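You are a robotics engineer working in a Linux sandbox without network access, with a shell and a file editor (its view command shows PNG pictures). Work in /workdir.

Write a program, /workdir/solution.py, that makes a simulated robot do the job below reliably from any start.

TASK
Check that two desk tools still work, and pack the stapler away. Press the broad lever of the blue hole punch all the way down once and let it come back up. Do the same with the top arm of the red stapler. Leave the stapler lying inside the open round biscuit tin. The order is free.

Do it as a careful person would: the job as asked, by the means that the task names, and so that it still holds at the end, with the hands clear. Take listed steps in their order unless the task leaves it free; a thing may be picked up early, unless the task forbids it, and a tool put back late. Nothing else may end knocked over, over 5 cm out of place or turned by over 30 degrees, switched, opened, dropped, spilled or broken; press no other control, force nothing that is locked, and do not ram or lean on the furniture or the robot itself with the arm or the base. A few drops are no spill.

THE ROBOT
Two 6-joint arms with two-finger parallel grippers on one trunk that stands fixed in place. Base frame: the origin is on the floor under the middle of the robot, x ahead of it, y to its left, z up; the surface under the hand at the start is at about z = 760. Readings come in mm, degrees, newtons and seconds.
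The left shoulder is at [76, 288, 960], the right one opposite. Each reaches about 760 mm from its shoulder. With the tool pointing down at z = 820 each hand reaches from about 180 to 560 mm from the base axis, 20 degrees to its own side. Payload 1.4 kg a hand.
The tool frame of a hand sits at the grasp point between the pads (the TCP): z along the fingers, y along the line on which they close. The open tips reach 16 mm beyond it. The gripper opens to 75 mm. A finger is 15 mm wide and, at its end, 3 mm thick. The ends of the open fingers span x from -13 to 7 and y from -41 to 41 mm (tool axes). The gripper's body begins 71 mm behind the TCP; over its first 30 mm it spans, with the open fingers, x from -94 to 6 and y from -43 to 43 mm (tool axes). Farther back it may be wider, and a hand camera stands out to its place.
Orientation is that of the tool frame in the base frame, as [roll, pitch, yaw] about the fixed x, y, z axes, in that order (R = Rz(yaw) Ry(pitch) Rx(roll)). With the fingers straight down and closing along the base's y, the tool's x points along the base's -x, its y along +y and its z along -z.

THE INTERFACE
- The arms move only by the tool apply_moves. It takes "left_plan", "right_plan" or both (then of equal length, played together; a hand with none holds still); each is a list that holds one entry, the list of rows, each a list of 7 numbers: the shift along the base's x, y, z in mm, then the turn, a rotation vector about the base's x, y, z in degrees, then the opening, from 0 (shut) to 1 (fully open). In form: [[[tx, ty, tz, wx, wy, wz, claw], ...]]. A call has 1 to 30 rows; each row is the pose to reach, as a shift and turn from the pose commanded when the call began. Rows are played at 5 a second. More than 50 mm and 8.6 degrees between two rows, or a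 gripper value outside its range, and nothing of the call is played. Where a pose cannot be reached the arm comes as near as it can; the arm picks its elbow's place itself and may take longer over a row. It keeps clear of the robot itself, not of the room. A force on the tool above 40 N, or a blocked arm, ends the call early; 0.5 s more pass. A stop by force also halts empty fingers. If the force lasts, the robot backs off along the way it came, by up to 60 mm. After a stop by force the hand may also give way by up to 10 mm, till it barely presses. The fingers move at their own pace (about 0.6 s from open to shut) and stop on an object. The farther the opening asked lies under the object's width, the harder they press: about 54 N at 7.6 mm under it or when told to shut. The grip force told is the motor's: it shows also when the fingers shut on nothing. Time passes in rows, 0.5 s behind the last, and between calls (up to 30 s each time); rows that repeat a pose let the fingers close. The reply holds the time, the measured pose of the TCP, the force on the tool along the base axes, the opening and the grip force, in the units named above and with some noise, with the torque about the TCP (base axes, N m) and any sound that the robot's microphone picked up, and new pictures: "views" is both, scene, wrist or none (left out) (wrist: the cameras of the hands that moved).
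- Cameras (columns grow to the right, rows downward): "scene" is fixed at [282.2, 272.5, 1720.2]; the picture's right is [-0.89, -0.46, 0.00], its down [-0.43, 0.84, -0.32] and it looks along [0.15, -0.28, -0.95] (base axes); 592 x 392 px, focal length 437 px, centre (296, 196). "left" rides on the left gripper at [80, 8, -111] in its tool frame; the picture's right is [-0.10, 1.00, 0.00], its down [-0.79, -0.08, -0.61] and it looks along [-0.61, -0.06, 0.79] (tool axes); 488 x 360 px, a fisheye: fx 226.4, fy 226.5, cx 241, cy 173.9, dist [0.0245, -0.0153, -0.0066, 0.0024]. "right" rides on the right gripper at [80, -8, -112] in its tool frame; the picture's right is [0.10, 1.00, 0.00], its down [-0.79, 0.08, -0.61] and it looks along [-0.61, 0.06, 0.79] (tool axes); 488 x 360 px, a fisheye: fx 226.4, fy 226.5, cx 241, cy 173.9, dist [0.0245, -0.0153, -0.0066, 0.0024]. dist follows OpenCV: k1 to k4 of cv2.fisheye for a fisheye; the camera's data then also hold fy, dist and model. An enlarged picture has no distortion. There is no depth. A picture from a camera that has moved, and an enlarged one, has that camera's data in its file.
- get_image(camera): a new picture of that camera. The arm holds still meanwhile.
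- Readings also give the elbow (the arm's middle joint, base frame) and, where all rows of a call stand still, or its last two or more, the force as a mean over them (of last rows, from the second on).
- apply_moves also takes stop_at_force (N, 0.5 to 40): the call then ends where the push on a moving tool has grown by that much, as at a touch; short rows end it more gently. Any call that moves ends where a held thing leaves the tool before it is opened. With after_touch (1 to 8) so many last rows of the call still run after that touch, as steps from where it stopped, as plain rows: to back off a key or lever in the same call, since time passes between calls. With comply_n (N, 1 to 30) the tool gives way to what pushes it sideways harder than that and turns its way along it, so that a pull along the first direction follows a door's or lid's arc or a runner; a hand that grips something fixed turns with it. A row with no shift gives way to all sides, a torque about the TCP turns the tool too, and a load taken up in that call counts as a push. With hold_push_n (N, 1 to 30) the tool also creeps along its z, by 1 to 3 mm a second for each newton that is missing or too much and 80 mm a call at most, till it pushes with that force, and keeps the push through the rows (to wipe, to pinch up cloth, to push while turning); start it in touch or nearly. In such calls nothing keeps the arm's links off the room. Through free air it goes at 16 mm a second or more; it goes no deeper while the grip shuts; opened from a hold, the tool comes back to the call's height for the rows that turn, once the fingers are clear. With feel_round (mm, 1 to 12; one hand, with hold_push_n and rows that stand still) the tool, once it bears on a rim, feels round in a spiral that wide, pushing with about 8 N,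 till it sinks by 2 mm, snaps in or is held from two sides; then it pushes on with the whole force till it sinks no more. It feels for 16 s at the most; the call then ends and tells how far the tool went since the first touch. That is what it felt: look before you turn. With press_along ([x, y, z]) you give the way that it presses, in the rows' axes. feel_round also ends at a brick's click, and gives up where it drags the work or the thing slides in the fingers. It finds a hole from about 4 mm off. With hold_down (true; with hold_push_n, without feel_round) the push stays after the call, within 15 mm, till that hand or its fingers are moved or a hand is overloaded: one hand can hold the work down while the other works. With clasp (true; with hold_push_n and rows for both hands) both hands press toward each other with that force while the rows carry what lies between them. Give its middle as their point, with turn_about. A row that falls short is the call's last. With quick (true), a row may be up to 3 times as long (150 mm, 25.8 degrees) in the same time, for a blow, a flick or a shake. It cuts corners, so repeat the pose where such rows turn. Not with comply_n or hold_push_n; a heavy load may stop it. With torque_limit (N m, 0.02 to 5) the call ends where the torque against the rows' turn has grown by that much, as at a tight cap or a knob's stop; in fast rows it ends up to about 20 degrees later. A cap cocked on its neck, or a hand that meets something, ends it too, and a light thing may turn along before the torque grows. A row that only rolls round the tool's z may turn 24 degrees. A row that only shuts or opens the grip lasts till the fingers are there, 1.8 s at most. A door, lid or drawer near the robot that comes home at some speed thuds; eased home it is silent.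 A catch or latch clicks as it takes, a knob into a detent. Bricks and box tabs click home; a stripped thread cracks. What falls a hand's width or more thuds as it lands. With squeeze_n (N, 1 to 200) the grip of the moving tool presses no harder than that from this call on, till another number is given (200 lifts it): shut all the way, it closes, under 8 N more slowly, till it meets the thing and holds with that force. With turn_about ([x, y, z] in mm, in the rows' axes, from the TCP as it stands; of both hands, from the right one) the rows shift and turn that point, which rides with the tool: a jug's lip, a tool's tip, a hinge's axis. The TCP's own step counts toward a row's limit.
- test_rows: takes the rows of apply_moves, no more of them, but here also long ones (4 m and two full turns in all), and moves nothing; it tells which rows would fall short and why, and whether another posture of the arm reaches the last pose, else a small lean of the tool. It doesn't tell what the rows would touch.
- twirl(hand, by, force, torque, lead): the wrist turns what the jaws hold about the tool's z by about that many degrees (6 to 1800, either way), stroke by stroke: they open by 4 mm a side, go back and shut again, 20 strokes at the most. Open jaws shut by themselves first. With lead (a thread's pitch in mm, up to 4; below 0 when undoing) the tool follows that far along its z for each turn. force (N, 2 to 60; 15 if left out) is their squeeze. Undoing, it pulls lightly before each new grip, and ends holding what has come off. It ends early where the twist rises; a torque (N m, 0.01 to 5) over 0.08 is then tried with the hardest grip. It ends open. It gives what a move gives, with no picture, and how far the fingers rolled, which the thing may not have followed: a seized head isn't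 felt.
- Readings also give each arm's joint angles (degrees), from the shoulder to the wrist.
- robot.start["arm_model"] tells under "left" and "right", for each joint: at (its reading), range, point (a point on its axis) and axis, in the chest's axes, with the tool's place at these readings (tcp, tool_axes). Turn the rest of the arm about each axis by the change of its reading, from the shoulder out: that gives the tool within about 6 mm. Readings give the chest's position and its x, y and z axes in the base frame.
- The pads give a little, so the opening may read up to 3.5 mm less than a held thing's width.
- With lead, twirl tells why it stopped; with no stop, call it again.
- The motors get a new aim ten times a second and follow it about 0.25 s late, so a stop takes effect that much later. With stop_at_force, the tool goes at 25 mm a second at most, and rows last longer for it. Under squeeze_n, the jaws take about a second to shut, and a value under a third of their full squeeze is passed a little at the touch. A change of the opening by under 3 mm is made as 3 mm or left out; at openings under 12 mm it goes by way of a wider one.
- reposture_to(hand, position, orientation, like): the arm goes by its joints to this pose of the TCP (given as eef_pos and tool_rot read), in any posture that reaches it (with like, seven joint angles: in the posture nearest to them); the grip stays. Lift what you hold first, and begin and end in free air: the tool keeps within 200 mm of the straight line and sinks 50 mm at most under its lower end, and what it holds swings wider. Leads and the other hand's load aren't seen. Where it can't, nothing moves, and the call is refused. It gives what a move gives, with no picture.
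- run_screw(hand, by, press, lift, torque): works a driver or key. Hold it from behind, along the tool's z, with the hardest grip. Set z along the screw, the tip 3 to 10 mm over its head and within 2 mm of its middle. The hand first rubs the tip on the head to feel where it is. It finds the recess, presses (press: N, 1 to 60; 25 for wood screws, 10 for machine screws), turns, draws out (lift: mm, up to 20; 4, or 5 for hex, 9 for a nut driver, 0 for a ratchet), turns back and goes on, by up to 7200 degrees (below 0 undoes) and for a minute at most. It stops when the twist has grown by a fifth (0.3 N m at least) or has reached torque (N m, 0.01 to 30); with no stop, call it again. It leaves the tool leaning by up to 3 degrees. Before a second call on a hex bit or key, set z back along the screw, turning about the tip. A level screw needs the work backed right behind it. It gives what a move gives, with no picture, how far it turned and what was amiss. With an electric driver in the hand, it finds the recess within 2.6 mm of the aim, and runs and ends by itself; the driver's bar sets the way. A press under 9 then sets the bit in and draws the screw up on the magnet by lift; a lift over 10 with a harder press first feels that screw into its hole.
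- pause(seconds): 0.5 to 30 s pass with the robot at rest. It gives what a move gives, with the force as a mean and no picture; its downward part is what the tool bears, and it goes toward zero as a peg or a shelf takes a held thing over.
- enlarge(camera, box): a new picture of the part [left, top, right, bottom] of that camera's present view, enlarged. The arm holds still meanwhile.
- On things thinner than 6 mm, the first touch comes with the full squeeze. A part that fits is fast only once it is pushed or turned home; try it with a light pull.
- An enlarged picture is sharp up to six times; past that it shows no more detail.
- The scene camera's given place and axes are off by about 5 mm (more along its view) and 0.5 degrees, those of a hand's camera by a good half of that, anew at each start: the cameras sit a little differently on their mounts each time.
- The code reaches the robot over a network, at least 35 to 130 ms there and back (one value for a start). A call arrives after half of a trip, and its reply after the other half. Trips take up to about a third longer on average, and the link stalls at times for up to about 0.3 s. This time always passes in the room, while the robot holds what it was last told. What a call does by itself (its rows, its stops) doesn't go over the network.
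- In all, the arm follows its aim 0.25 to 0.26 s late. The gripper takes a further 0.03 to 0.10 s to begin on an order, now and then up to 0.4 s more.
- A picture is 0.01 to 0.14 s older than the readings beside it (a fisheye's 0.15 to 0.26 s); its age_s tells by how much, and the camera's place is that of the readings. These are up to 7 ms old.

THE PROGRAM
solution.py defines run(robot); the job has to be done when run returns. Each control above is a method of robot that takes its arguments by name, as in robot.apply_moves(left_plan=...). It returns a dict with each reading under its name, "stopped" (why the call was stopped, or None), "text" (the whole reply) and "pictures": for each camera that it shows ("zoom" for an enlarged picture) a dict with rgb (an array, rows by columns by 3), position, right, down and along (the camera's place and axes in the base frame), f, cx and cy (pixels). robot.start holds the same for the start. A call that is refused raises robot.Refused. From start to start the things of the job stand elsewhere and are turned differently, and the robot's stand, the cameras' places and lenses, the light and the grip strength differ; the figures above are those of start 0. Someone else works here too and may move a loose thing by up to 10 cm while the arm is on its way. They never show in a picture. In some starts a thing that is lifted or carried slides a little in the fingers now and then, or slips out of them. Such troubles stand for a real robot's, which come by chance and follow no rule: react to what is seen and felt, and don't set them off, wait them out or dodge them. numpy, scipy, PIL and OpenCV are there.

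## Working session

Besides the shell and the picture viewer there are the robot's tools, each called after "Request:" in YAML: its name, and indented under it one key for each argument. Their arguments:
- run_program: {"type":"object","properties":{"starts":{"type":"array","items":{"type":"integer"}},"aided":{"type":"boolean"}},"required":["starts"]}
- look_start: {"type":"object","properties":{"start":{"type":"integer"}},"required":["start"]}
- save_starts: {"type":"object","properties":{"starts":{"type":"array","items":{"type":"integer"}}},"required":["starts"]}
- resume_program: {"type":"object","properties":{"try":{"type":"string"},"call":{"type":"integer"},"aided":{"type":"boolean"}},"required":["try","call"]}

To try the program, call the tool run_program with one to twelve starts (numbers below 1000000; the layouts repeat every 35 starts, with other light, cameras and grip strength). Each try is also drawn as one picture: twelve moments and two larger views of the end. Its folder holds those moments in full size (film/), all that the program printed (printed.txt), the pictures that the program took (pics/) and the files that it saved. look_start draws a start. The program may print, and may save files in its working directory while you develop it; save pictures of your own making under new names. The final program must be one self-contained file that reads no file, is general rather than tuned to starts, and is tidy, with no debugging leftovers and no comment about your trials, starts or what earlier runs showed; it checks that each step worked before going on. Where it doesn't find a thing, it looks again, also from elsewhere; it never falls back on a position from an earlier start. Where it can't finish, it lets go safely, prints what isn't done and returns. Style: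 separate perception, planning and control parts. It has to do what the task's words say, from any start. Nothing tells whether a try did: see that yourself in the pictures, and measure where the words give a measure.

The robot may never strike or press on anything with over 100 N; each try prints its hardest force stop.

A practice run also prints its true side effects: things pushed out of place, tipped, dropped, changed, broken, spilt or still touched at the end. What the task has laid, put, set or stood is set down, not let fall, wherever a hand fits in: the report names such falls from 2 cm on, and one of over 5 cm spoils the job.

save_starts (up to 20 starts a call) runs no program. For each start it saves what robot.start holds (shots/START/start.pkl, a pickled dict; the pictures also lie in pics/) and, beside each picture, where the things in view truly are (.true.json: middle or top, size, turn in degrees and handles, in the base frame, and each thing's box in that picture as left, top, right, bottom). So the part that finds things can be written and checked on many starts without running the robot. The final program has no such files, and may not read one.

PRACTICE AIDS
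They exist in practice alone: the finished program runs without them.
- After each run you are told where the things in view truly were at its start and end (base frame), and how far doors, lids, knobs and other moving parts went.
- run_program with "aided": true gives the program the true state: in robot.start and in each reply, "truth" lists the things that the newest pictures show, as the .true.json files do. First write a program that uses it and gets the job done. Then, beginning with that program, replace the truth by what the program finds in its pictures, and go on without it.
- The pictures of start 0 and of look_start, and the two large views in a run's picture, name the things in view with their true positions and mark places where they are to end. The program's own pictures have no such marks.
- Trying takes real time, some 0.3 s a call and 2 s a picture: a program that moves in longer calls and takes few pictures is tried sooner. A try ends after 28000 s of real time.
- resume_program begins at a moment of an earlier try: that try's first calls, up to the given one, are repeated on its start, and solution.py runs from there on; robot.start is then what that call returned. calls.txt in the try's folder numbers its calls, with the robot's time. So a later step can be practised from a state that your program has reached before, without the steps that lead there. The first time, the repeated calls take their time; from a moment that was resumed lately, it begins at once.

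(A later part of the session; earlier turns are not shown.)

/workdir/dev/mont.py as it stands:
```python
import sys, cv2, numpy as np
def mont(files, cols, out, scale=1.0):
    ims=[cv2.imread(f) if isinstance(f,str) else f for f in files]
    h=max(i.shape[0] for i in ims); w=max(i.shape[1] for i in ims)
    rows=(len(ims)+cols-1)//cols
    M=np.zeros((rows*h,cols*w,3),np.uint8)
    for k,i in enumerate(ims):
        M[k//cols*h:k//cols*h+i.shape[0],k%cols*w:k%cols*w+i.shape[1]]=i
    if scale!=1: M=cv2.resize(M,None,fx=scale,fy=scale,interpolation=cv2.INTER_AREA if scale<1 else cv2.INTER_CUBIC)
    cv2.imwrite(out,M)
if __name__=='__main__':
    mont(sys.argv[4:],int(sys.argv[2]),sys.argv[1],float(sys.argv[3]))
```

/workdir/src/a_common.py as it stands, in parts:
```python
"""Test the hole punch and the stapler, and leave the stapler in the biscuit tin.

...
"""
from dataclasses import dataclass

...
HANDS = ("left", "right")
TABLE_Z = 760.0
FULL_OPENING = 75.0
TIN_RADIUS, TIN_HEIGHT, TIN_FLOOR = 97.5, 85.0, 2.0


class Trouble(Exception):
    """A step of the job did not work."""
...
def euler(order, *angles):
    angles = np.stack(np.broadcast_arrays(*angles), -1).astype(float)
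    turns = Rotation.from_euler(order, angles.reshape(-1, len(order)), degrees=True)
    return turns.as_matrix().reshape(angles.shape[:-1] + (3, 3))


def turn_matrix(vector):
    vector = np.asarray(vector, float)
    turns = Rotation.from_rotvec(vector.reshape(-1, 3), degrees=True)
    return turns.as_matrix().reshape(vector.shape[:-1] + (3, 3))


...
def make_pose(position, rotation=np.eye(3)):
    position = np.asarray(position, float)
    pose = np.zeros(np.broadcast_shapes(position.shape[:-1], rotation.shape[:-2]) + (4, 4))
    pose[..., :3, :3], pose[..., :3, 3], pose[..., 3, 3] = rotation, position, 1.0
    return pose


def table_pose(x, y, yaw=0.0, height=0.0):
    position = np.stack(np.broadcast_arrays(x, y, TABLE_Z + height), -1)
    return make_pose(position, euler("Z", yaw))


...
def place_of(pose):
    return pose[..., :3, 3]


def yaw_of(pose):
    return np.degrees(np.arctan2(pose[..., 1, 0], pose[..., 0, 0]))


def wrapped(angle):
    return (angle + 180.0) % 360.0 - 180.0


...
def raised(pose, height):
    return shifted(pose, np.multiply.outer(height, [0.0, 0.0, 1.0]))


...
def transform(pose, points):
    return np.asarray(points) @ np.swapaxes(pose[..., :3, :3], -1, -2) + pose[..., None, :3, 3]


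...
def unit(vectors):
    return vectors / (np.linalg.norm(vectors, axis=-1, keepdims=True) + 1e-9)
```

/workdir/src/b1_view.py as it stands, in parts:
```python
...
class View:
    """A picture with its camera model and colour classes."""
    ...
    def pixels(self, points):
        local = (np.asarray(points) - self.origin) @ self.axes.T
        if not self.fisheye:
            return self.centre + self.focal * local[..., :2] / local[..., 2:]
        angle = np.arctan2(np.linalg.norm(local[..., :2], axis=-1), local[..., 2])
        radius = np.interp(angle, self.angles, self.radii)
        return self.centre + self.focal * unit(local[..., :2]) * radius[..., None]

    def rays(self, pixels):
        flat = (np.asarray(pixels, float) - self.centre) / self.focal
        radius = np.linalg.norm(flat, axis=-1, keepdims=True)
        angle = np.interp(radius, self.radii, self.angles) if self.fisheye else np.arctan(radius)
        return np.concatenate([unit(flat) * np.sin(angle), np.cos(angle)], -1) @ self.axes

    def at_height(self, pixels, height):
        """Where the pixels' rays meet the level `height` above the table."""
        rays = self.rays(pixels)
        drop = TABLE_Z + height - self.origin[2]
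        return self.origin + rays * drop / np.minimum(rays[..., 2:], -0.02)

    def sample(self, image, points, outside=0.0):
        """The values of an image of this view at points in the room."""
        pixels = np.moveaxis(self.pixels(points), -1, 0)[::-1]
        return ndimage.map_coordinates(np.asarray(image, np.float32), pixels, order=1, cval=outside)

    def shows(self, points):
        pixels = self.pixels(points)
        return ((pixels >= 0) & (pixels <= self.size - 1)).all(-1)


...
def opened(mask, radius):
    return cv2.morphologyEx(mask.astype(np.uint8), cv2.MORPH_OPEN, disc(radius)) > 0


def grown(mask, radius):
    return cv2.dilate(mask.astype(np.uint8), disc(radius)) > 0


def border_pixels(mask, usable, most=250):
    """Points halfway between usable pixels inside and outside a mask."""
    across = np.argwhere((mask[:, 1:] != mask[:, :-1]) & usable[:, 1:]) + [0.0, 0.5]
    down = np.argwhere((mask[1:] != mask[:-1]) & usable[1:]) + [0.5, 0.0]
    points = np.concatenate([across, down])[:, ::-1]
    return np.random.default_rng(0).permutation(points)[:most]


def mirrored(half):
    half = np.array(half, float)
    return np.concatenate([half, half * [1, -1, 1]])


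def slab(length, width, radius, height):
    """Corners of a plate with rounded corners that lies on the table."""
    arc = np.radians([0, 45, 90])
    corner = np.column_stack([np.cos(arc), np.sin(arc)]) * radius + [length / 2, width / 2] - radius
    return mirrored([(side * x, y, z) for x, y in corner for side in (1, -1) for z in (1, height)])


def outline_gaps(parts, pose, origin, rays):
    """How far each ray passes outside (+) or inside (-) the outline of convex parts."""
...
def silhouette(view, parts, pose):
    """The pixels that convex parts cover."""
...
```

View /workdir/dev/m1.png

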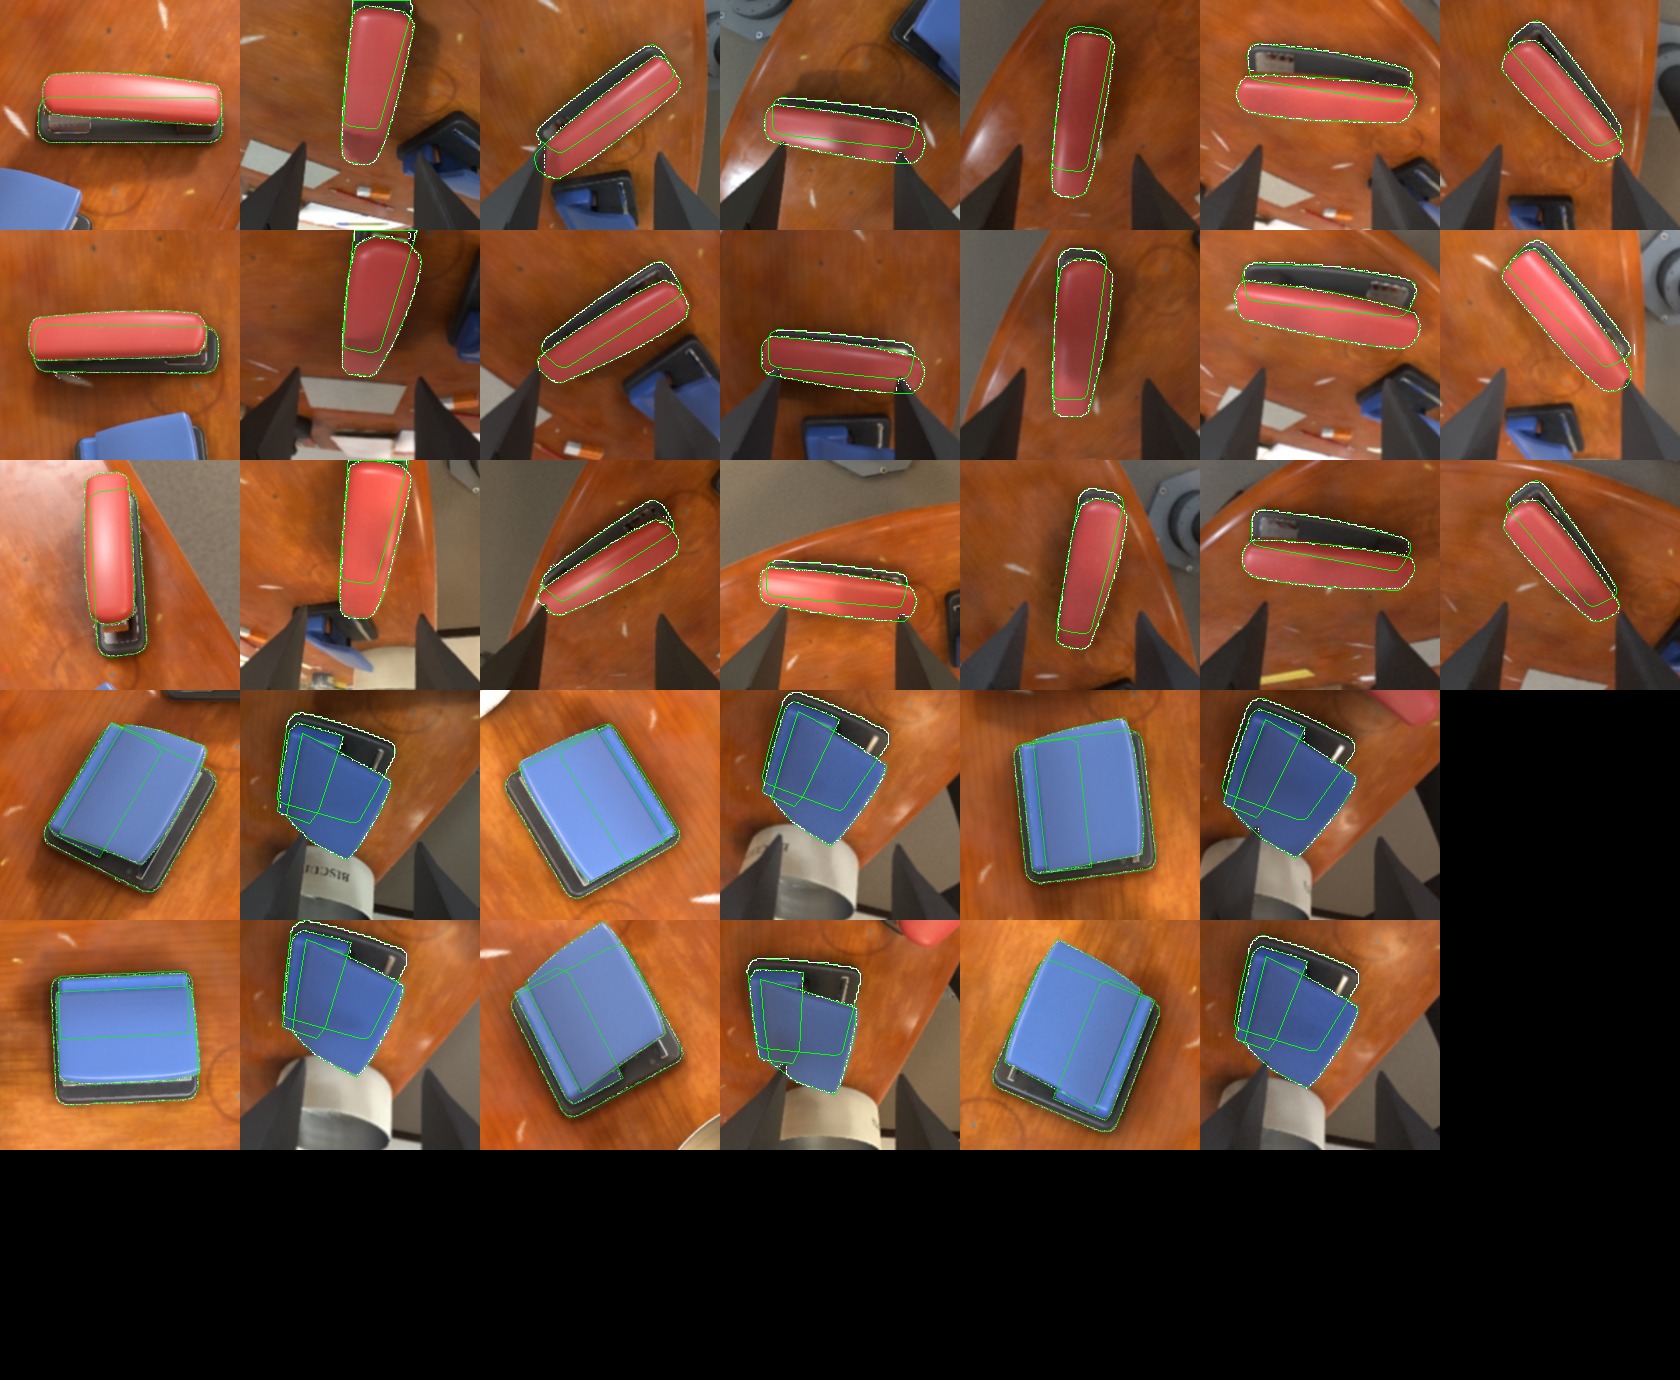

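```bash
cd /workdir; cat > dev/bfing.py <<'E'
import sys,pickle,glob; sys.path.insert(0,'dev')
exec(open('src/a_common.py').read()); exec(open('src/b1_view.py').read())
from mont import mont
np.set_printoptions(precision=1,suppress=True,linewidth=200)
D=[]
def add(tag,o,h):
    v=View(o['pictures'][h]); T=make_pose(o[h+'_eef_pos'],euler('xyz',*o[h+'_tool_rot']))
    D.append(dict(tag=tag,v=v,T=T,w=o[h+'_opening']))
for s in range(20):
    st=pickle.load(open(f'shots/{s}/start.pkl','rb'))
    for h in HANDS: add(f'{s}{h[0]}',st,h)
for f in sorted(glob.glob('runs/005_*/log.pkl')):
    W=[e for e in pickle.load(open(f,'rb')) if e['name']=='get_image' and e['tag']!='scene']
    for e in (W[0],W[3],W[9]): add(f[14]+e['args']['camera'][0]+'*',e['o'],e['args']['camera'])
H0=np.array([(6,0,10),(3,0,14),(-7,0,14),(3,3,14),(-7,3,14),(7,0,-30),(7,14,-30),(-35,0,-30),(-35,14,-30)],float)
nv=H0.size; x0=np.r_[H0.ravel(),np.zeros(3*len(D))]; x=x0.copy()
def parts(x,w):
    f=x[:nv].reshape(-1,3)+[0,w/2,0]; return [f,f*[1,-1,1]]
def rv(d,x,e):
    r=outline_gaps(parts(x,d['w']),d['T']@make_pose(e),d['v'].origin,d['rays'])
    return np.r_[np.sign(r)*np.sqrt(np.log1p((r/SC)**2))*SC*0.7,e/2.5]
for it in range(14):
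    SC=3 if it<4 else 0.8
    A=np.zeros((len(x),len(x))); b=np.zeros(len(x)); A[:nv,:nv]=np.eye(nv)/9; b[:nv]=(x-x0)[:nv]/9
    for k,d in enumerate(D):
        sl=slice(nv+3*k,nv+3*k+3); e=x[sl]; v=d['v']; P=d['T']@make_pose(e)
        col=opened(v.masks['wood']|v.masks['red']|v.masks['blue'],1)
        px=border_pixels(col,grown(silhouette(v,parts(x,d['w']),P),10),2000); rays=v.rays(px)
        tips=unit(transform(P,[(0,d['w']/2,12),(0,-d['w']/2,12)])-v.origin)
        ok=(abs(outline_gaps(parts(x,d['w']),P,v.origin,rays))<(7 if it<4 else 3))&((rays@tips.T).max(1)>np.cos(np.radians(11)))
        d['px']=px[ok]; d['rays']=rays[ok]
        idx=np.r_[np.arange(nv),np.arange(sl.start,sl.stop)]; r=rv(d,x,e); J=[]
        for i in idx:
            y=x.copy(); y[i]+=0.02; J.append((rv(d,y,y[sl])-r)/0.02)
        J=np.array(J).T; A[np.ix_(idx,idx)]+=J.T@J; b[idx]+=J.T@r
    x-=np.linalg.solve(A+np.eye(len(x))*0.02,b)*0.8
print([tuple(float(a) for a in (q*2).round()/2) for q in x[:nv].reshape(-1,3)])
ims=[];out=[]
for k,d in enumerate(D):
    e=x[nv+3*k:nv+3*k+3]; v=d['v']; P=d['T']@make_pose(e)
    out.append('%s %s %d'%(d['tag'],e,len(d['px'])))
    im=(v.rgb[...,::-1]*255).astype(np.uint8).copy()
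    for p in parts(x,d['w']): cv2.drawContours(im,cv2.findContours(silhouette(v,[p],P).astype(np.uint8),0,1)[0],-1,(0,255,0))
    for q in d['px'].round().astype(int): im[q[1],q[0]]=255
    ims.append(im[120:240,120:360])
print(' | '.join(sorted(out)))
mont(ims[::2][:24],4,'dev/m1.png',1.4)
E
python3 dev/bfing.py
```

```text
[(28.5, -10.5, -4.5), (11.0, -4.0, 4.0), (1.5, 0.0, 2.5), (11.5, -0.5, 4.5), (1.0, -1.0, 4.0), (48.5, -16.0, -62.0), (10.5, 7.0, -29.0), (-28.5, -3.5, -37.5), (-27.5, 6.5, -38.5)]
0l [ 4.2  1.4 -0.9] 182 | 0l* [ 4.9  1.7 -0.2] 170 | 0r [ 0.5 -0.9 -3.3] 246 | 0r* [ 4.2 -0.7  4.2] 282 | 0r* [-0.4 -0.9 -3.1] 227 | 10l [ 3.3 -0.9  1.1] 69 | 10r [ 1.7 -2.  -5.8] 226 | 11l [ 0.2  0.9 -1.3] 113 | 11r [ 3.4 -1.   1.5] 200 | 12l [-2.4  2.  -2.1] 78 | 12r [ 1.6 -2.  -1.8] 246 | 13l [ 0.   1.2 -0. ] 76 | 13r [0.6 1.5 1.6] 189 | 14l [-0.4 -0.6  1.3] 111 | 14r [ 0.9 -1.6 -7.5] 255 | 15l [ 4.3 -0.4  2. ] 72 | 15r [-3.7 -3.5 -4.8] 296 | 16l [ -0.5 -11.7  -0.8] 96 | 16r [-1.1 -0.7 -5.6] 236 | 17l [ 3.8 -7.3  1.6] 70 | 17r [  2.5  -5.1 -16.4] 458 | 18l [-6.8  6.4  2.8] 133 | 18r [-0.8 -1.  -1.9] 230 | 19l [ 3.5 -1.2  0.6] 95 | 19r [  1.3  -2.8 -14. ] 247 | 1l [-3.5  4.5  2.2] 86 | 1l* [ 2.8  2.5 -1.6] 180 | 1r [-0.2 -2.2 -7.1] 259 | 1r* [ 3.8 -3.1 -3.9] 197 | 1r* [-1.8 -5.2 10.7] 288 | 2l [5.3 4.2 3.4] 200 | 2l* [ 2.3 -1.5 -1.3] 166 | 2r [  2.   -3.3 -12.7] 298 | 2r* [ 2.9 -1.2 -4.8] 286 | 2r* [ 3.1 -4.3  4.4] 290 | 3l [-1.2 -8.8 -1. ] 89 | 3l* [ 3.8  0.2 -0.8] 196 | 3r [ 3.5 -0.7 -9.8] 216 | 3r* [ 6.3 -1.9  7. ] 291 | 3r* [10.6 -1.  -2. ] 172 | 4l [ 7.4 -2.1  1.1] 118 | 4r [-3.1 -0.3 -3.4] 240 | 5l [ 3.8 -7.6  1.6] 89 | 5r [-6.5 -0.2 -4.9] 292 | 6l [2.7 3.7 3.2] 92 | 6l* [-1.3  2.9 -1.6] 149 | 6r [-2.4 -0.  -2.7] 270 | 6r* [ 4.2 -1.   4.1] 317 | 6r* [-0.5 -1.  -6.1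] 232 | 7l [3.1 1.5 0.4] 75 | 7r [-2.7 -1.6 -4.5] 314 | 8l [ 6.7 -3.2  3.5] 86 | 8l* [ 2.6  1.9 -3.7] 179 | 8r [ 2.  -0.1  2.1] 260 | 8r* [ 1.5 -0.8  1.5] 187 | 8r* [-2.2 -1.1  0.5] 325 | 9l [3.  0.7 5.5] 154 | 9r [ 5.7 -2.1  3.7] 196
```

View /workdir/dev/m1.png

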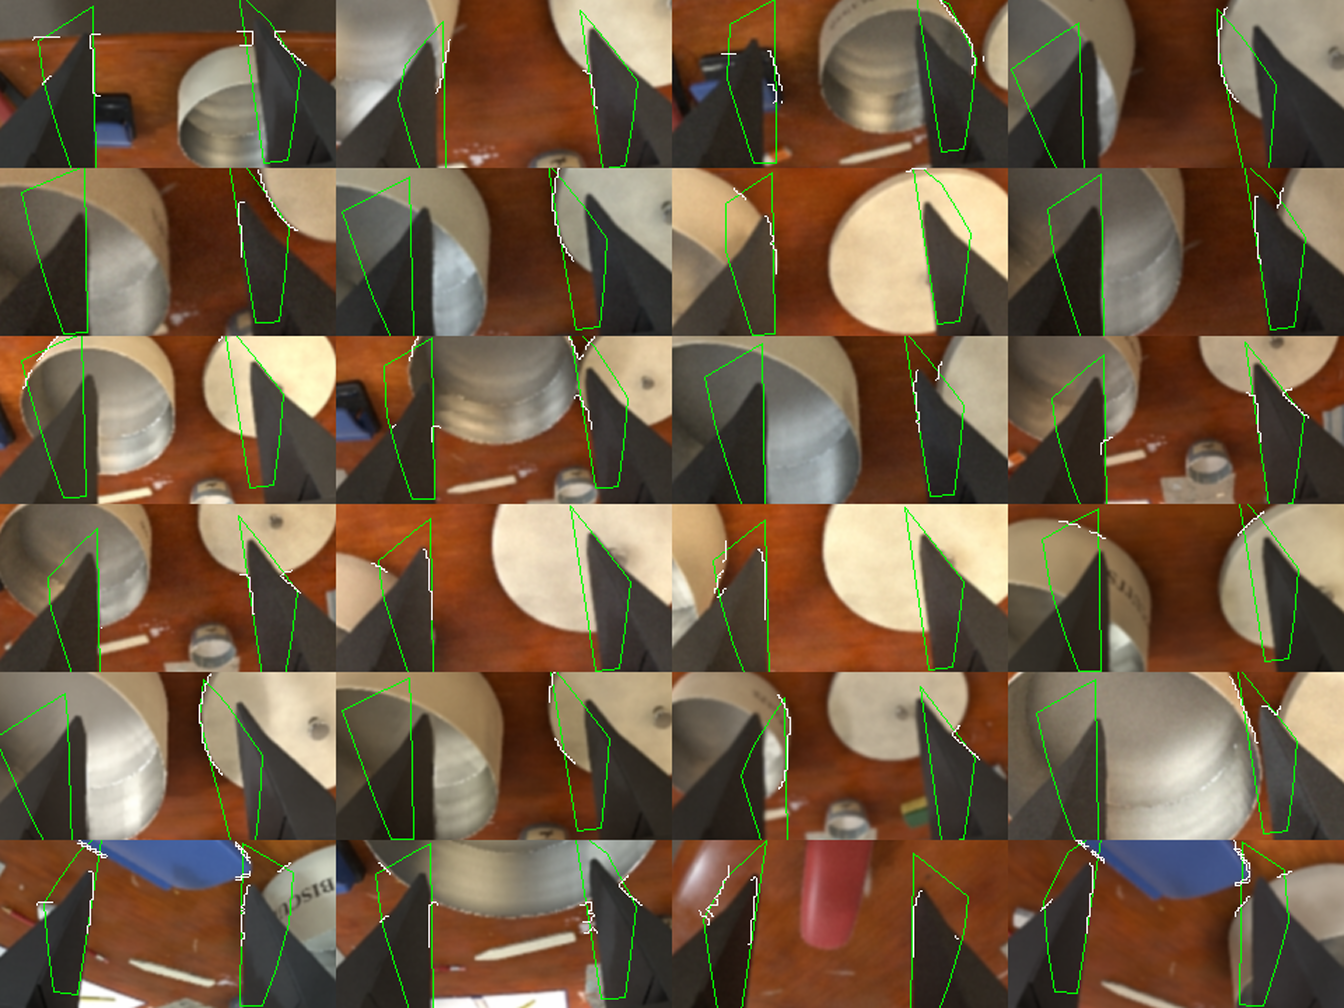

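```bash
cd /workdir; cat > dev/tips.py <<'E'
exec(open('dev/bfing.py').read().split('H0=')[0])
R=[]
for d in D:
    if 'r' not in d['tag']: continue
    v=d['v']; col=v.masks['wood']|v.masks['red']|v.masks['blue']; out=[]
    for sg in(-1,1):
        c=v.pixels(transform(d['T'],[(3,sg*39,8)]))[0].round().astype(int)
        m=opened(~col[c[1]-16:c[1]+26,c[0]-16:c[0]+16],1); lab,n=ndimage.label(m); k=lab[-1,16+sg*8]
        ys,xs=np.nonzero(lab==k); top=ys.min()
        if top==0 or k==0: break
        px=np.array([xs[ys<=top+1].mean()+c[0]-16,top-0.5+c[1]-16]); Ti=np.linalg.inv(d['T'])
        o=transform(Ti,[v.origin])[0]; r=Ti[:3,:3]@v.rays(px); out.append(o+r*(8-o[2])/r[2])
    if len(out)==2: R.append(np.r_[(out[0]+out[1])[:2]/2,(out[1]-out[0])[:2]]); print(d['tag'],R[-1],end=' | ')
print('\n',np.median(R,0),np.std(R,0))
E
python3 dev/tips.py
```

```text
0r [ 9.5  0.1  0.7 74.9] | 1r [ 6.6 -1.2  0.5 75.9] | 2r [12.9 -1.6  1.1 77.2] | 3r [11.1  2.3 -0.1 79.6] | 4r [ 7.4  1.  -0.1 73.2] | 5r [ 6.5  1.1  1.1 71.1] | 7r [ 9.4  2.6  1.  76.4] | 8r [ 8.7 -5.2  0.3 86.3] | 9r [12.8 -1.7 -0.8 74.4] | 10r [12.3 -1.1  0.6 73.7] | 11r [10.2  0.1 -0.1 73.4] | 12r [11.4 -1.7 -1.  77.9] | 13r [11.1  1.2  0.9 75.1] | 14r [ 9.9 -0.2  0.1 76. ] | 15r [ 9.1 -1.1  0.7 74.8] | 16r [ 5.4  0.8 -0.1 75.9] | 18r [ 7.  -1.1  1.4 75.8] | 19r [ 7.8 -0.8  1.  77.2] | 0r* [12.1  4.8  4.7 82.2] | 0r* [ 9.7  0.4 -0.  73.9] | 1r* [ 6.2 -1.7 -0.  76.2] | 2r* [13.4  2.9  2.9 85.8] | 2r* [12.7 -1.8  1.7 77. ] | 3r* [10.1  1.8  1.3 79.4] | 6r* [ 8.7  0.4  0.1 75.8] | 8r* [ 9.3  0.2  0.  73.5] | 8r* [ 8.9  0.1  0.8 73.8] | 
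 [ 9.5  0.1  0.6 75.9] [2.2 1.9 1.1 3.5]
```

```bash
cd /workdir; cat > src/b2_find.py <<'E'
@dataclass(frozen=True, eq=False)
class DeskTool:
    """A lever tool as convex parts; x points to the lever's free end, z up from its foot."""

    name: str
    colour: str
    painted: list  # the coloured parts, the lever first
    foot: np.ndarray
    hinge: np.ndarray
    swing: float  # how far the lever goes down
    press_point: np.ndarray
    rests: list  # the ways it can lie on the table, upright first

    @property
    def corners(self):
        return np.concatenate([*self.painted, self.foot])

    def lever_motion(self, share):
        """What moves the lever down by a share of its whole way."""
        return make_pose(self.hinge, euler("Y", share * self.swing)) @ make_pose(-self.hinge)

    def pressed(self):
        lever = transform(self.lever_motion(1.0), self.painted[0])
        return replace(self, painted=[lever, *self.painted[1:]])


STAPLER = DeskTool(
    name="stapler", colour="red",
    painted=[mirrored([
        (-71.5, 11, 24.5), (-73, 9.5, 36), (-67, 17, 27.5), (-68, 17, 35), (-65, 11, 43),
        (-1, 18.5, 40), (-2.5, 18, 49.5), (0, 12, 55), (43.5, 18, 45), (39.5, 17.5, 52),
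        (41.5, 11, 58.5), (62.5, 16, 45), (63, 15.5, 52.5), (69.5, 7.5, 45.5), (68.5, 6, 54.5),
        (61, 8.5, 58)])],
    foot=slab(150, 38, 9, 7), hinge=np.array([-59.0, 0.0, 24.0]), swing=9.0,
    press_point=np.array([46.0, 0.0, 57.0]),
    rests=[np.eye(4), *(make_pose([0, 26 * side, 19], euler("X", 90 * side)) for side in (1, -1))])

PUNCH = DeskTool(
    name="hole punch", colour="blue",
    painted=[mirrored([(-32.5, 53, 33.5), (-31, 51, 35.5), (3, 53, 58), (-1, 54.5, 48),
                       (44.5, 53, 70), (45.5, 53, 60.5), (48, 26.5, 70.5), (49.5, 29.5, 59),
                       (20.5, 30, 69.5)]),
             mirrored([(-43, 51, 11), (-44.5, 51, 30.5), (-38, 47, 37), (1, 52, 13.5),
                       (-5, 51, 35.5)])],
    foot=slab(105, 115, 9, 10), hinge=np.array([-29.0, 0.0, 34.0]), swing=16.0,
    press_point=np.array([34.0, 0.0, 71.0]), rests=[np.eye(4)])


@dataclass
class Sighting:
    """How a thing in a picture differs from a guess: shifted, then turned about a pivot."""

    shift: np.ndarray
    turn: np.ndarray
    pose: np.ndarray
    misfit: float  # mean distance between the outline seen and the model's


def displaced(pose, pivot, change):
    motion = make_pose([0, 0, 0], turn_matrix(change[3:])) @ make_pose(change[:3])
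    return pivot @ motion @ np.linalg.inv(pivot) @ pose


def solve(gaps, change, spread, tolerance):
    """The change that closes most gaps, ignores those far beyond tolerance and stays likely."""
    def errors(values):
        gap = gaps(values) / tolerance
        return np.concatenate([0.5 * np.sign(gap) * np.sqrt(np.log1p(gap**2)), values / spread])
    return least_squares(errors, change, x_scale=np.minimum(spread, 5.0), max_nfev=25,
                         ftol=1e-3).x


def colour_patch(view, tool, near=None, height=45.0):
    """The patch of a tool's colour and of about its size, as a mask; None if there is none."""
    target = view.at_height(view.size / 2, height) if near is None else near
    scale = view.focal[0] / np.linalg.norm(target - view.origin)
    mask = ~opened(~opened(view.masks[tool.colour], 1), max(1, 3 * scale))
    labels, count = ndimage.label(opened(ndimage.binary_fill_holes(mask), max(2, 6 * scale)))
    for label in 1 + np.argsort(-np.bincount(labels.ravel(), minlength=count + 1)[1:])[:5]:
        patch = labels == label
        middle = view.at_height(np.argwhere(patch).mean(0)[::-1], height)
        area = patch.sum() * (np.linalg.norm(middle - view.origin) / view.focal[0])**2
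        if near is None:
            nearby = (middle[:2] > WORK_AREA[0]).all() and (middle[:2] < WORK_AREA[1]).all()
        else:
            nearby = np.linalg.norm(middle[:2] - near[:2]) < 90.0
        if nearby and 0.25 < area / np.ptp(tool.foot, axis=0)[:2].prod() < 1.8:
            return grown(patch, 3 * scale) & ndimage.binary_fill_holes(mask)
    return None


def fit_tool(view, tool, patch, guess, pivot, spread):
    """Fit a tool's model to the outlines of its coloured patch and of its foot on the wood."""
    def gaps(parts, rays, change):
        return outline_gaps(parts, displaced(guess, pivot, change), view.origin, rays)

    edge = view.rays(border_pixels(patch, np.ones_like(patch)))
    change = np.zeros(6)
    for tolerance in (12.0, 2.5):
        change = solve(lambda values: gaps(tool.painted, edge, values), change, spread, tolerance)

    pose = displaced(guess, pivot, change)
    scale = view.focal[0] / np.linalg.norm(place_of(pose) - view.origin)
    around = grown(silhouette(view, [tool.foot], pose), 7 * scale) & ~grown(patch, 2 + scale)
    foot = view.rays(border_pixels(opened(view.masks["wood"], 1), around, most=120))

    def all_gaps(values):
        return np.concatenate([gaps(tool.painted, edge, values), gaps([tool.foot], foot, values)])

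    change = solve(all_gaps, change, spread, 1.0)
    misfit = np.minimum(np.abs(all_gaps(change)), 4.0).mean() + 0.004 * ((change / spread)**2).sum()
    return Sighting(change[:3], change[3:], displaced(guess, pivot, change), misfit)


def onto_table(view, pose, height=0.0):
    """Slide a pose along the line of sight until it is `height` above the table."""
    return make_pose(view.at_height(view.pixels(place_of(pose)), height), pose[:3, :3])


def locate_tool(view, tool):
    """The pose of a tool that rests anywhere in the picture, or None."""
    patch = colour_patch(view, tool)
    if patch is None:
        return None
    plan = view.at_height(np.argwhere(patch)[:, ::-1], 45.0)[:, :2]
    _, (length, width), angle = cv2.minAreaRect(plan.astype(np.float32))
    yaws = angle + 90.0 * (width > length) + np.arange(0, 360, 180 if tool is STAPLER else 90)
    slant = 3.0 if view.fisheye else 0.6
    spread = np.array([30.0, 30.0, 10.0, slant, slant, 20.0])
    found = []
    for rest in tool.rests:
        middle = transform(rest, np.concatenate(tool.painted)).mean(0)
        x, y, _ = view.at_height(np.argwhere(patch).mean(0)[::-1], middle[2])
        for yaw in yaws:
            guess = table_pose(x, y, yaw) @ make_pose(-middle * [1, 1, 0]) @ rest
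            seen = fit_tool(view, tool, patch, guess, table_pose(x, y), spread)
            stand = onto_table(view, seen.pose @ np.linalg.inv(rest))
            found.append((seen.misfit, table_pose(*stand[:2, 3], yaw_of(stand)) @ rest))
    note("locate", tool.name, [round(f[0], 2) for f in found])
    misfit, pose = min(found, key=lambda entry: entry[0])
    return pose if misfit < WORST_MISFIT else None


def sight_tool(view, tool, expected, hand_pose):
    """Where a hand's camera sees a resting tool, against where it was expected; or None."""
    patch = colour_patch(view, tool, place_of(expected))
    if patch is None:
        return None
    spread = np.array([20.0, 20.0, 6.0, 3.0, 3.0, 6.0])
    seen = fit_tool(view, tool, patch, expected, make_pose(place_of(hand_pose)), spread)
    note("sight", tool.name, seen.shift, seen.turn, seen.misfit)
    return seen if seen.misfit < WORST_MISFIT else None


def sight_grip(view, grip, hand_pose):
    """The hand's pose on the stapler that it holds, which may have slid; or None."""
    expected = hand_pose @ np.linalg.inv(grip)
    patch = colour_patch(view, STAPLER, place_of(hand_pose), hand_pose[2, 3] - TABLE_Z)
    if patch is None:
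        return None
    spread = np.array([6.0, 2.0, 6.0, 1.5, 5.0, 1.5])
    seen = fit_tool(view, STAPLER, patch, expected, hand_pose, spread)
    note("grip", seen.shift, seen.turn, seen.misfit)
    return np.linalg.inv(seen.pose) @ hand_pose if seen.misfit < WORST_MISFIT else None


def plan_grid(low, high, step, height=0.0):
    """Points on a level above the table, indexed by x and y."""
    x, y = np.meshgrid(*(np.arange(a, b, step) for a, b in zip(low, high)), indexing="ij")
    return np.stack([x, y, np.full_like(x, TABLE_Z + height)], -1)


def spokes(count):
    angles = np.linspace(0.0, 2 * np.pi, count, endpoint=False)
    return np.column_stack([np.cos(angles), np.sin(angles), np.zeros(count)])


def rim_candidates(view, low, high, height, count):
    """Middles of circles of the tin's size that have an edge all round and no wood inside."""
    step, border = 3.0, 36
    grid = plan_grid(low - step * border, high + step * border, step, height)
    colours = np.stack([view.sample(plane, grid) for plane in cv2.split(view.rgb)], -1)
    metal = 1.0 - view.sample(view.masks["wood"], grid, outside=1.0)

    def at(image, offset):
        i, j = border + np.round(offset[:2] / step).astype(int)
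        return image[i:i + image.shape[0] - 2 * border, j:j + image.shape[1] - 2 * border]

    def contrast(point, way):
        return np.abs(at(colours, point + way) - at(colours, point - way)).sum(-1)

    score = 0.0
    for spoke in spokes(60):
        rim, along = TIN_RADIUS * spoke, np.cross(spoke, [0, 0, 1])
        edge = np.clip((contrast(rim, 5 * spoke) - contrast(rim, 5 * along)) / 0.15, 0, 1)
        score = score + edge * at(metal, rim - 8 * spoke) * at(metal, 0.6 * rim)
    score = ndimage.gaussian_filter(score, 0.7)
    peaks = np.argwhere(score == ndimage.maximum_filter(score, 7))
    best = peaks[np.argsort(-score[tuple(peaks.T)])[:count]]
    return at(grid, np.zeros(2))[tuple(best.T)]


def fit_rim(view, guess, pivot, spread, change):
    """Fit the tin's rim to the edges near it. Returns the sighting and the share of rim found."""
    ways = spokes(120)
    rim = TIN_RADIUS * ways + [0.0, 0.0, TIN_HEIGHT]

    def gaps(values):
        inverse = np.linalg.inv(displaced(guess, pivot, values))
        origin, slopes = transform(inverse, [view.origin])[0], rays @ inverse[:3, :3].T
        hits = origin + slopes * (TIN_HEIGHT - origin[2]) / slopes[:, 2:]
        return np.hypot(hits[:, 0], hits[:, 1]) - TIN_RADIUS

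    for span in (12.0, 7.0, 5.0):
        steps = np.arange(-span, span, 0.5)
        lines = transform(displaced(guess, pivot, change), rim[:, None] + steps[:, None] * ways[:, None])
        colours = np.stack([view.sample(plane, lines) for plane in cv2.split(view.rgb)], -1)
        slope = np.abs(ndimage.gaussian_filter1d(colours, 2.0, axis=1, order=1)).sum(-1)
        clear = view.shows(lines).all(1) & (slope.max(1) > 0.008)
        rays = unit(lines[np.arange(len(rim)), slope.argmax(1)] - view.origin)[clear]
        change = solve(gaps, change, spread, span / 4)
    close = np.abs(gaps(change)) < 1.2
    misfit = np.abs(gaps(change)).mean() if clear.any() else np.inf
    return Sighting(change[:3], change[3:], displaced(guess, pivot, change), misfit), close.sum() / len(rim)


def has_knob(view, pose):
    """Whether a round thing is evenly light with a small dark spot, as the tin's lid is."""
    points = plan_grid((-85.0, -85.0), (85.0, 85.0), 2.0, TIN_HEIGHT).reshape(-1, 3)
    radius = np.linalg.norm(points[:, :2], axis=1)
    points = points + place_of(pose) * [1, 1, 0]
    light = view.sample(view.brightness, points)
    face = view.shows(points) & (radius < 85.0)
    dim, usual = np.percentile(light[face], [10, 60])
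    spot = face & (radius < 35.0) & (light < 0.78 * usual)
    note("knob", round(dim / usual, 2), round(usual, 2), spot.sum())
    return dim > 0.85 * usual and spot.sum() > 12


def locate_tin(view):
    """The pose of the open tin anywhere in the picture, or None."""
    slant = 3.0 if view.fisheye else 0.5
    spread = np.array([10.0, 10.0, 10.0, slant, slant, 0.1])
    found = []
    for x, y, _ in rim_candidates(view, *WORK_AREA, TIN_HEIGHT, count=5):
        guess = table_pose(x, y)
        seen, share = fit_rim(view, guess, raised(guess, TIN_HEIGHT), spread, np.zeros(6))
        note("tin?", place_of(seen.pose), share)
        if share > 0.4 and not has_knob(view, seen.pose):
            found.append((share, onto_table(view, raised(seen.pose, TIN_HEIGHT), TIN_HEIGHT)))
    if not found:
        return None
    return table_pose(*max(found, key=lambda entry: entry[0])[1][:2, 3])


def sight_tin(view, expected, hand_pose):
    """Where a hand's camera sees the tin, against where it was expected; or None."""
    middle, pivot = expected[:2, 3], make_pose(place_of(hand_pose))
    spread = np.array([20.0, 20.0, 7.0, 3.0, 3.0, 0.1])
    fits = []
    for rise in (-10.0, 0.0, 10.0):
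        for x, y, _ in rim_candidates(view, middle - 45, middle + 45, TIN_HEIGHT + rise, count=2):
            change = np.array([x - middle[0], y - middle[1], rise, 0.0, 0.0, 0.0])
            fits.append(fit_rim(view, expected, pivot, spread, change))
    seen, share = max(fits, key=lambda fit: fit[1])
    note("sight tin", seen.shift, seen.turn, seen.misfit, [round(f[1], 2) for f in fits])
    return seen if share > 0.3 else None


class TableMap:
    """Distances to the table's edge and to whatever else lies on it."""

    STEP = 3.0

    def __init__(self, view, known):
        """`known` masks the things whose shapes are dealt with elsewhere."""
        grid = plan_grid(*WORK_AREA, self.STEP)
        wood = view.sample(view.masks["wood"], grid) > 0.5
        labels, count = ndimage.label(opened(~opened(~wood, 2), 7))
        if count == 0:
            raise Trouble("the table is not in sight")
        areas = np.bincount(labels.ravel())[1:]
        wide = np.isin(labels, 1 + np.flatnonzero(areas > 0.2 * areas.max()))
        top = np.zeros(wood.shape, np.uint8)
        cv2.fillConvexPoly(top, cv2.convexHull(np.argwhere(wide)[:, ::-1].astype(np.int32)), 1)
        clutter = opened((top > 0) & ~wood & (view.sample(known, grid) < 0.5), 2)
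        self.to_edge = self.STEP * (ndimage.distance_transform_edt(top)
                                    - ndimage.distance_transform_edt(1 - top))
        self.to_clutter = self.STEP * ndimage.distance_transform_edt(~clutter)

    def least(self, distances, points):
        """The least value of one of the distance maps under each set of points."""
        cells = np.moveaxis((points[..., :2] - WORK_AREA[0]) / self.STEP, -1, 0)
        return ndimage.map_coordinates(distances, cells, order=1, mode="nearest").min(-1)


@dataclass
class Layout:
    """Where the things are, as the scene camera has it."""

    punch: np.ndarray
    stapler: np.ndarray
    tin: np.ndarray
    table: TableMap

    def pose_of(self, tool):
        return self.punch if tool is PUNCH else self.stapler


def map_table(view, punch, stapler, tin):
    wall = np.concatenate([TIN_RADIUS * spokes(24) + [0, 0, z] for z in (0.0, TIN_HEIGHT)])
    known = np.zeros(view.size[::-1], bool)
    for corners, pose in ((PUNCH.corners, punch), (STAPLER.corners, stapler), (wall, tin)):
        if pose is not None:
            known |= silhouette(view, [corners], pose)
    return TableMap(view, grown(known, 3))


E
python3 - <<'E'
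import re
s=open('src/a_common.py').read()
s=s.replace("from dataclasses import dataclass","from dataclasses import dataclass, replace")
s=s.replace("TIN_RADIUS, TIN_HEIGHT, TIN_FLOOR = 97.5, 85.0, 2.0\n","TIN_RADIUS, TIN_HEIGHT, TIN_FLOOR = 97.5, 85.0, 2.0\nWORK_AREA = np.array([[170.0, -620.0], [790.0, 620.0]])  # least and greatest x and y\nWORST_MISFIT = 1.6\n")
open('src/a_common.py','w').write(s)
E
cat > dev/note.py <<'E'
NOTES=[]
def note(*a):
    def f(x):
        if isinstance(x,np.ndarray): return np.array2string(x,precision=1,suppress_small=True,max_line_width=200)
        if isinstance(x,(float,np.floating)): return '%.2f'%x
        if isinstance(x,(list,tuple)): return '['+' '.join(f(y) for y in x)+']'
        return str(x)
    NOTES.append(' '.join(f(x) for x in a))
E
cat > dev/t1.py <<'E'
import sys,pickle,glob,json,time
for f in ('src/a_common.py','dev/note.py','src/b1_view.py','src/b2_find.py'): exec(open(f).read())
np.set_printoptions(precision=1,suppress=True,linewidth=200)
def err(P,t,dy): return None if P is None else np.r_[P[:2,3]-t['centre'][:2],wrapped(yaw_of(P)-t['yaw']-dy),P[2,2]]
for f in sorted(glob.glob('runs/005_*/log.pkl')):
    for e in pickle.load(open(f,'rb')):
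        n=e['tag']
        if e['name']=='enlarge' and n!='biscuit tin':
            t=time.time(); P=locate_tool(View(e['o']['pictures']['zoom']),STAPLER if n=='stapler' else PUNCH)
            print(f[9:15],err(P,e['T'][n],180 if n=='stapler' else -90),NOTES[-1],'%.1fs'%(time.time()-t))
        if e['name']=='get_image' and n=='biscuit tin':
            o=e['o']; t=time.time(); sight_tin(View(o['pictures']['left']),table_pose(*e['T'][n]['centre'][:2]),make_pose(o['left_eef_pos'])); print(NOTES[-1],'%.1fs'%(time.time()-t))
for s in range(20):
    st=pickle.load(open(f'shots/{s}/start.pkl','rb')); T={t['name']:t for t in json.load(open(f'shots/{s}/pics/000_scene.true.json'))['things']}
    NOTES.clear(); t=time.time(); P=locate_tin(View(st['pictures']['scene']))
    print(s,None if P is None else P[:2,3]-T['biscuit tin']['centre'][:2],' '.join(n.split(']')[-1] for n in NOTES),'%.1fs'%(time.time()-t))
E
python3 dev/t1.py
```

```text
start0 [-5.1 -7.   0.2  1. ] locate stapler [0.78 1.42 2.32 2.05 2.21 2.51] 0.2s
start0 [-4.6 -7.6 -0.   1. ] locate hole punch [3.34 0.34 2.34 2.94] 0.2s
sight tin [-5.9  5.6  1.4] [0.6 0.2 0. ] 0.54 [0.67 0.23 0.66 0.17 0.65 0.23] 0.1s
sight tin [0.4 7.7 0.7] [0.9 0.  0. ] 0.35 [0.71 0.16 0.72 0.20 0.73 0.15] 0.1s
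start1 [-5.2  5.   0.1  1. ] locate stapler [0.86 0.27 2.15 2.70 2.65 2.21] 0.2s
start1 [-4.9  2.4 -0.1  1. ] locate hole punch [2.78 0.37 2.14 2.21] 0.3s
sight tin [4.  3.9 0.4] [-1.  1. -0.] 0.58 [0.72 0.18 0.72 0.20 0.72 0.21] 0.1s
sight tin [ 3.2  1.5 -0.6] [-0.9 -0.1  0. ] 0.44 [0.72 0.23 0.73 0.21 0.73 0.56] 0.1s
start2 [-2.2 -1.5 -0.2  1. ] locate stapler [0.67 1.41 2.24 2.34 2.45 2.20] 0.2s
start2 [-1.5 -3.1 -0.4  1. ] locate hole punch [2.97 0.32 2.11 2.15] 0.3s
sight tin [-0.1 -1.1  1. ] [-4.6 -0.6 -0. ] 0.59 [0.71 0.18 0.69 0.18 0.69 0.19] 0.1s
sight tin [-0.1 -0.5  0.7] [-4.4 -1.3 -0. ] 0.57 [0.70 0.65 0.70 0.18 0.69 0.24] 0.1s
start3 [ 0.7 -3.8  0.3  1. ] locate stapler [0.39 0.74 2.35 2.41 2.41 2.32] 0.2s
start3 [ 2.  -3.2 -0.3  1. ] locate hole punch [2.90 0.34 2.80 1.97] 0.2s
sight tin [0.1 1.  2.3] [ 0.5 -0.2 -0. ] 0.51 [0.74 0.19 0.73 0.18 0.74 0.27] 0.1s
sight tin [-0.5  3.3  1.2] [ 0.1 -0.9 -0. ] 0.49 [0.70 0.69 0.69 0.19 0.69 0.72] 0.1s
start6 [ -1.5 -14.1  -0.3   1. ] locate stapler [0.67 1.28 2.77 2.71 2.48 2.92] 0.3s
start6 [ -0.  -13.7  -0.    1. ] locate hole punch [3.14 0.35 2.64 2.43] 0.2s
sight tin [7.9 0.5 2.3] [-3.5 -1.9  0. ] 0.57 [0.55 0.55 0.74 0.21 0.75 0.14] 0.1s
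sight tin [ 6.4 -5.2  2.1] [-3.3 -2.8  0. ] 0.41 [0.50 0.18 0.77 0.20 0.77 0.14] 0.1s
start8 [-1.8 -3.8  0.1  1. ] locate stapler [0.88 0.22 2.46 2.20 2.40 2.51] 0.2s
start8 [-0.8 -2.5 -0.2  1. ] locate hole punch [2.25 0.27 2.92 2.40] 0.2s
sight tin [1.  1.8 1.5] [-2.3 -1.9 -0. ] 0.54 [0.72 0.20 0.72 0.15 0.73 0.28] 0.1s
sight tin [ 1.9 -0.2  1.6] [-1.7 -2.4  0. ] 0.38 [0.77 0.19 0.77 0.17 0.77 0.19] 0.1s
0 [-6.  -5.5]  0.85 knob 0.88 0.50 0  0.41 knob 0.90 0.87 81  0.29  0.17  0.23 0.3s
1 [-4.  -0.1]  0.74 knob 0.74 0.55 0  0.51 knob 0.25 0.89 659  0.21  0.21  0.17 0.2s
2 [-0.9 -3.7]  0.94 knob 0.82 0.51 0  0.15  0.19  0.12  0.12 0.2s
3 [ 1.7 -1.8]  0.80 knob 0.85 0.57 0  0.30  0.19  0.20  0.18 0.2s
4 [ 1.4 10.3]  0.62 knob 0.73 0.49 0  0.56 knob 0.23 0.78 402  0.28  0.11  0.16 0.3s
5 [3.  1.7]  0.75 knob 0.85 0.50 0  0.33  0.43 knob 0.30 0.85 0  0.36  0.28 0.3s
6 [ 1.4 -9. ]  0.53 knob 0.67 0.84 0  0.23  0.25  0.26  0.22 0.3s
7 [ 3.7 15.7]  0.63 knob 0.72 0.51 4  0.48 knob 0.74 0.51 5  0.17  0.22  0.17 0.3s
8 [ 1.3 -2.1]  0.62 knob 0.86 0.91 80  0.69 knob 0.60 0.56 3  0.28  0.26  0.16 0.3s
9 [-6.2  9.9]  0.70 knob 0.76 0.50 0  0.39  0.17  0.18  0.23 0.3s
10 [-8.6 -5.5]  0.57 knob 0.68 0.44 0  0.29  0.34  0.14  0.14 0.3s
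11 [-0.7 11.6]  0.53 knob 0.94 0.83 99  0.77 knob 0.66 0.50 0  0.25  0.29  0.21 0.3s
12 [-5.3 -1.3]  0.72 knob 0.82 0.98 59  0.83 knob 0.54 0.74 0  0.23  0.28  0.18 0.3s
13 [5.1 1.9]  0.73 knob 0.82 0.58 0  0.56 knob 0.64 0.31 366  0.37  0.13  0.24 0.3s
14 [-2.6  3.1]  0.79 knob 0.91 0.63 0  0.31  0.14  0.17  0.13 0.3s
15 [17.7 12.2]  0.75 knob 0.85 0.61 0  0.13  0.12  0.16  0.21 0.3s
16 [-1.5  0.7]  0.84 knob 0.66 0.56 0  0.18  0.24  0.20  0.18 0.3s
17 [-0.1 -1.4]  0.88 knob 0.77 0.57 0  0.33  0.47 knob 0.61 0.36 918  0.12  0.17 0.2s
18 [2.  9.1]  0.71 knob 0.95 0.99 69  0.68 knob 0.77 0.73 0  0.28  0.22  0.25 0.3s
19 [-3.5 -3.4]  0.57 knob 0.62 0.38 79  0.23  0.19  0.34  0.15 0.3s
```

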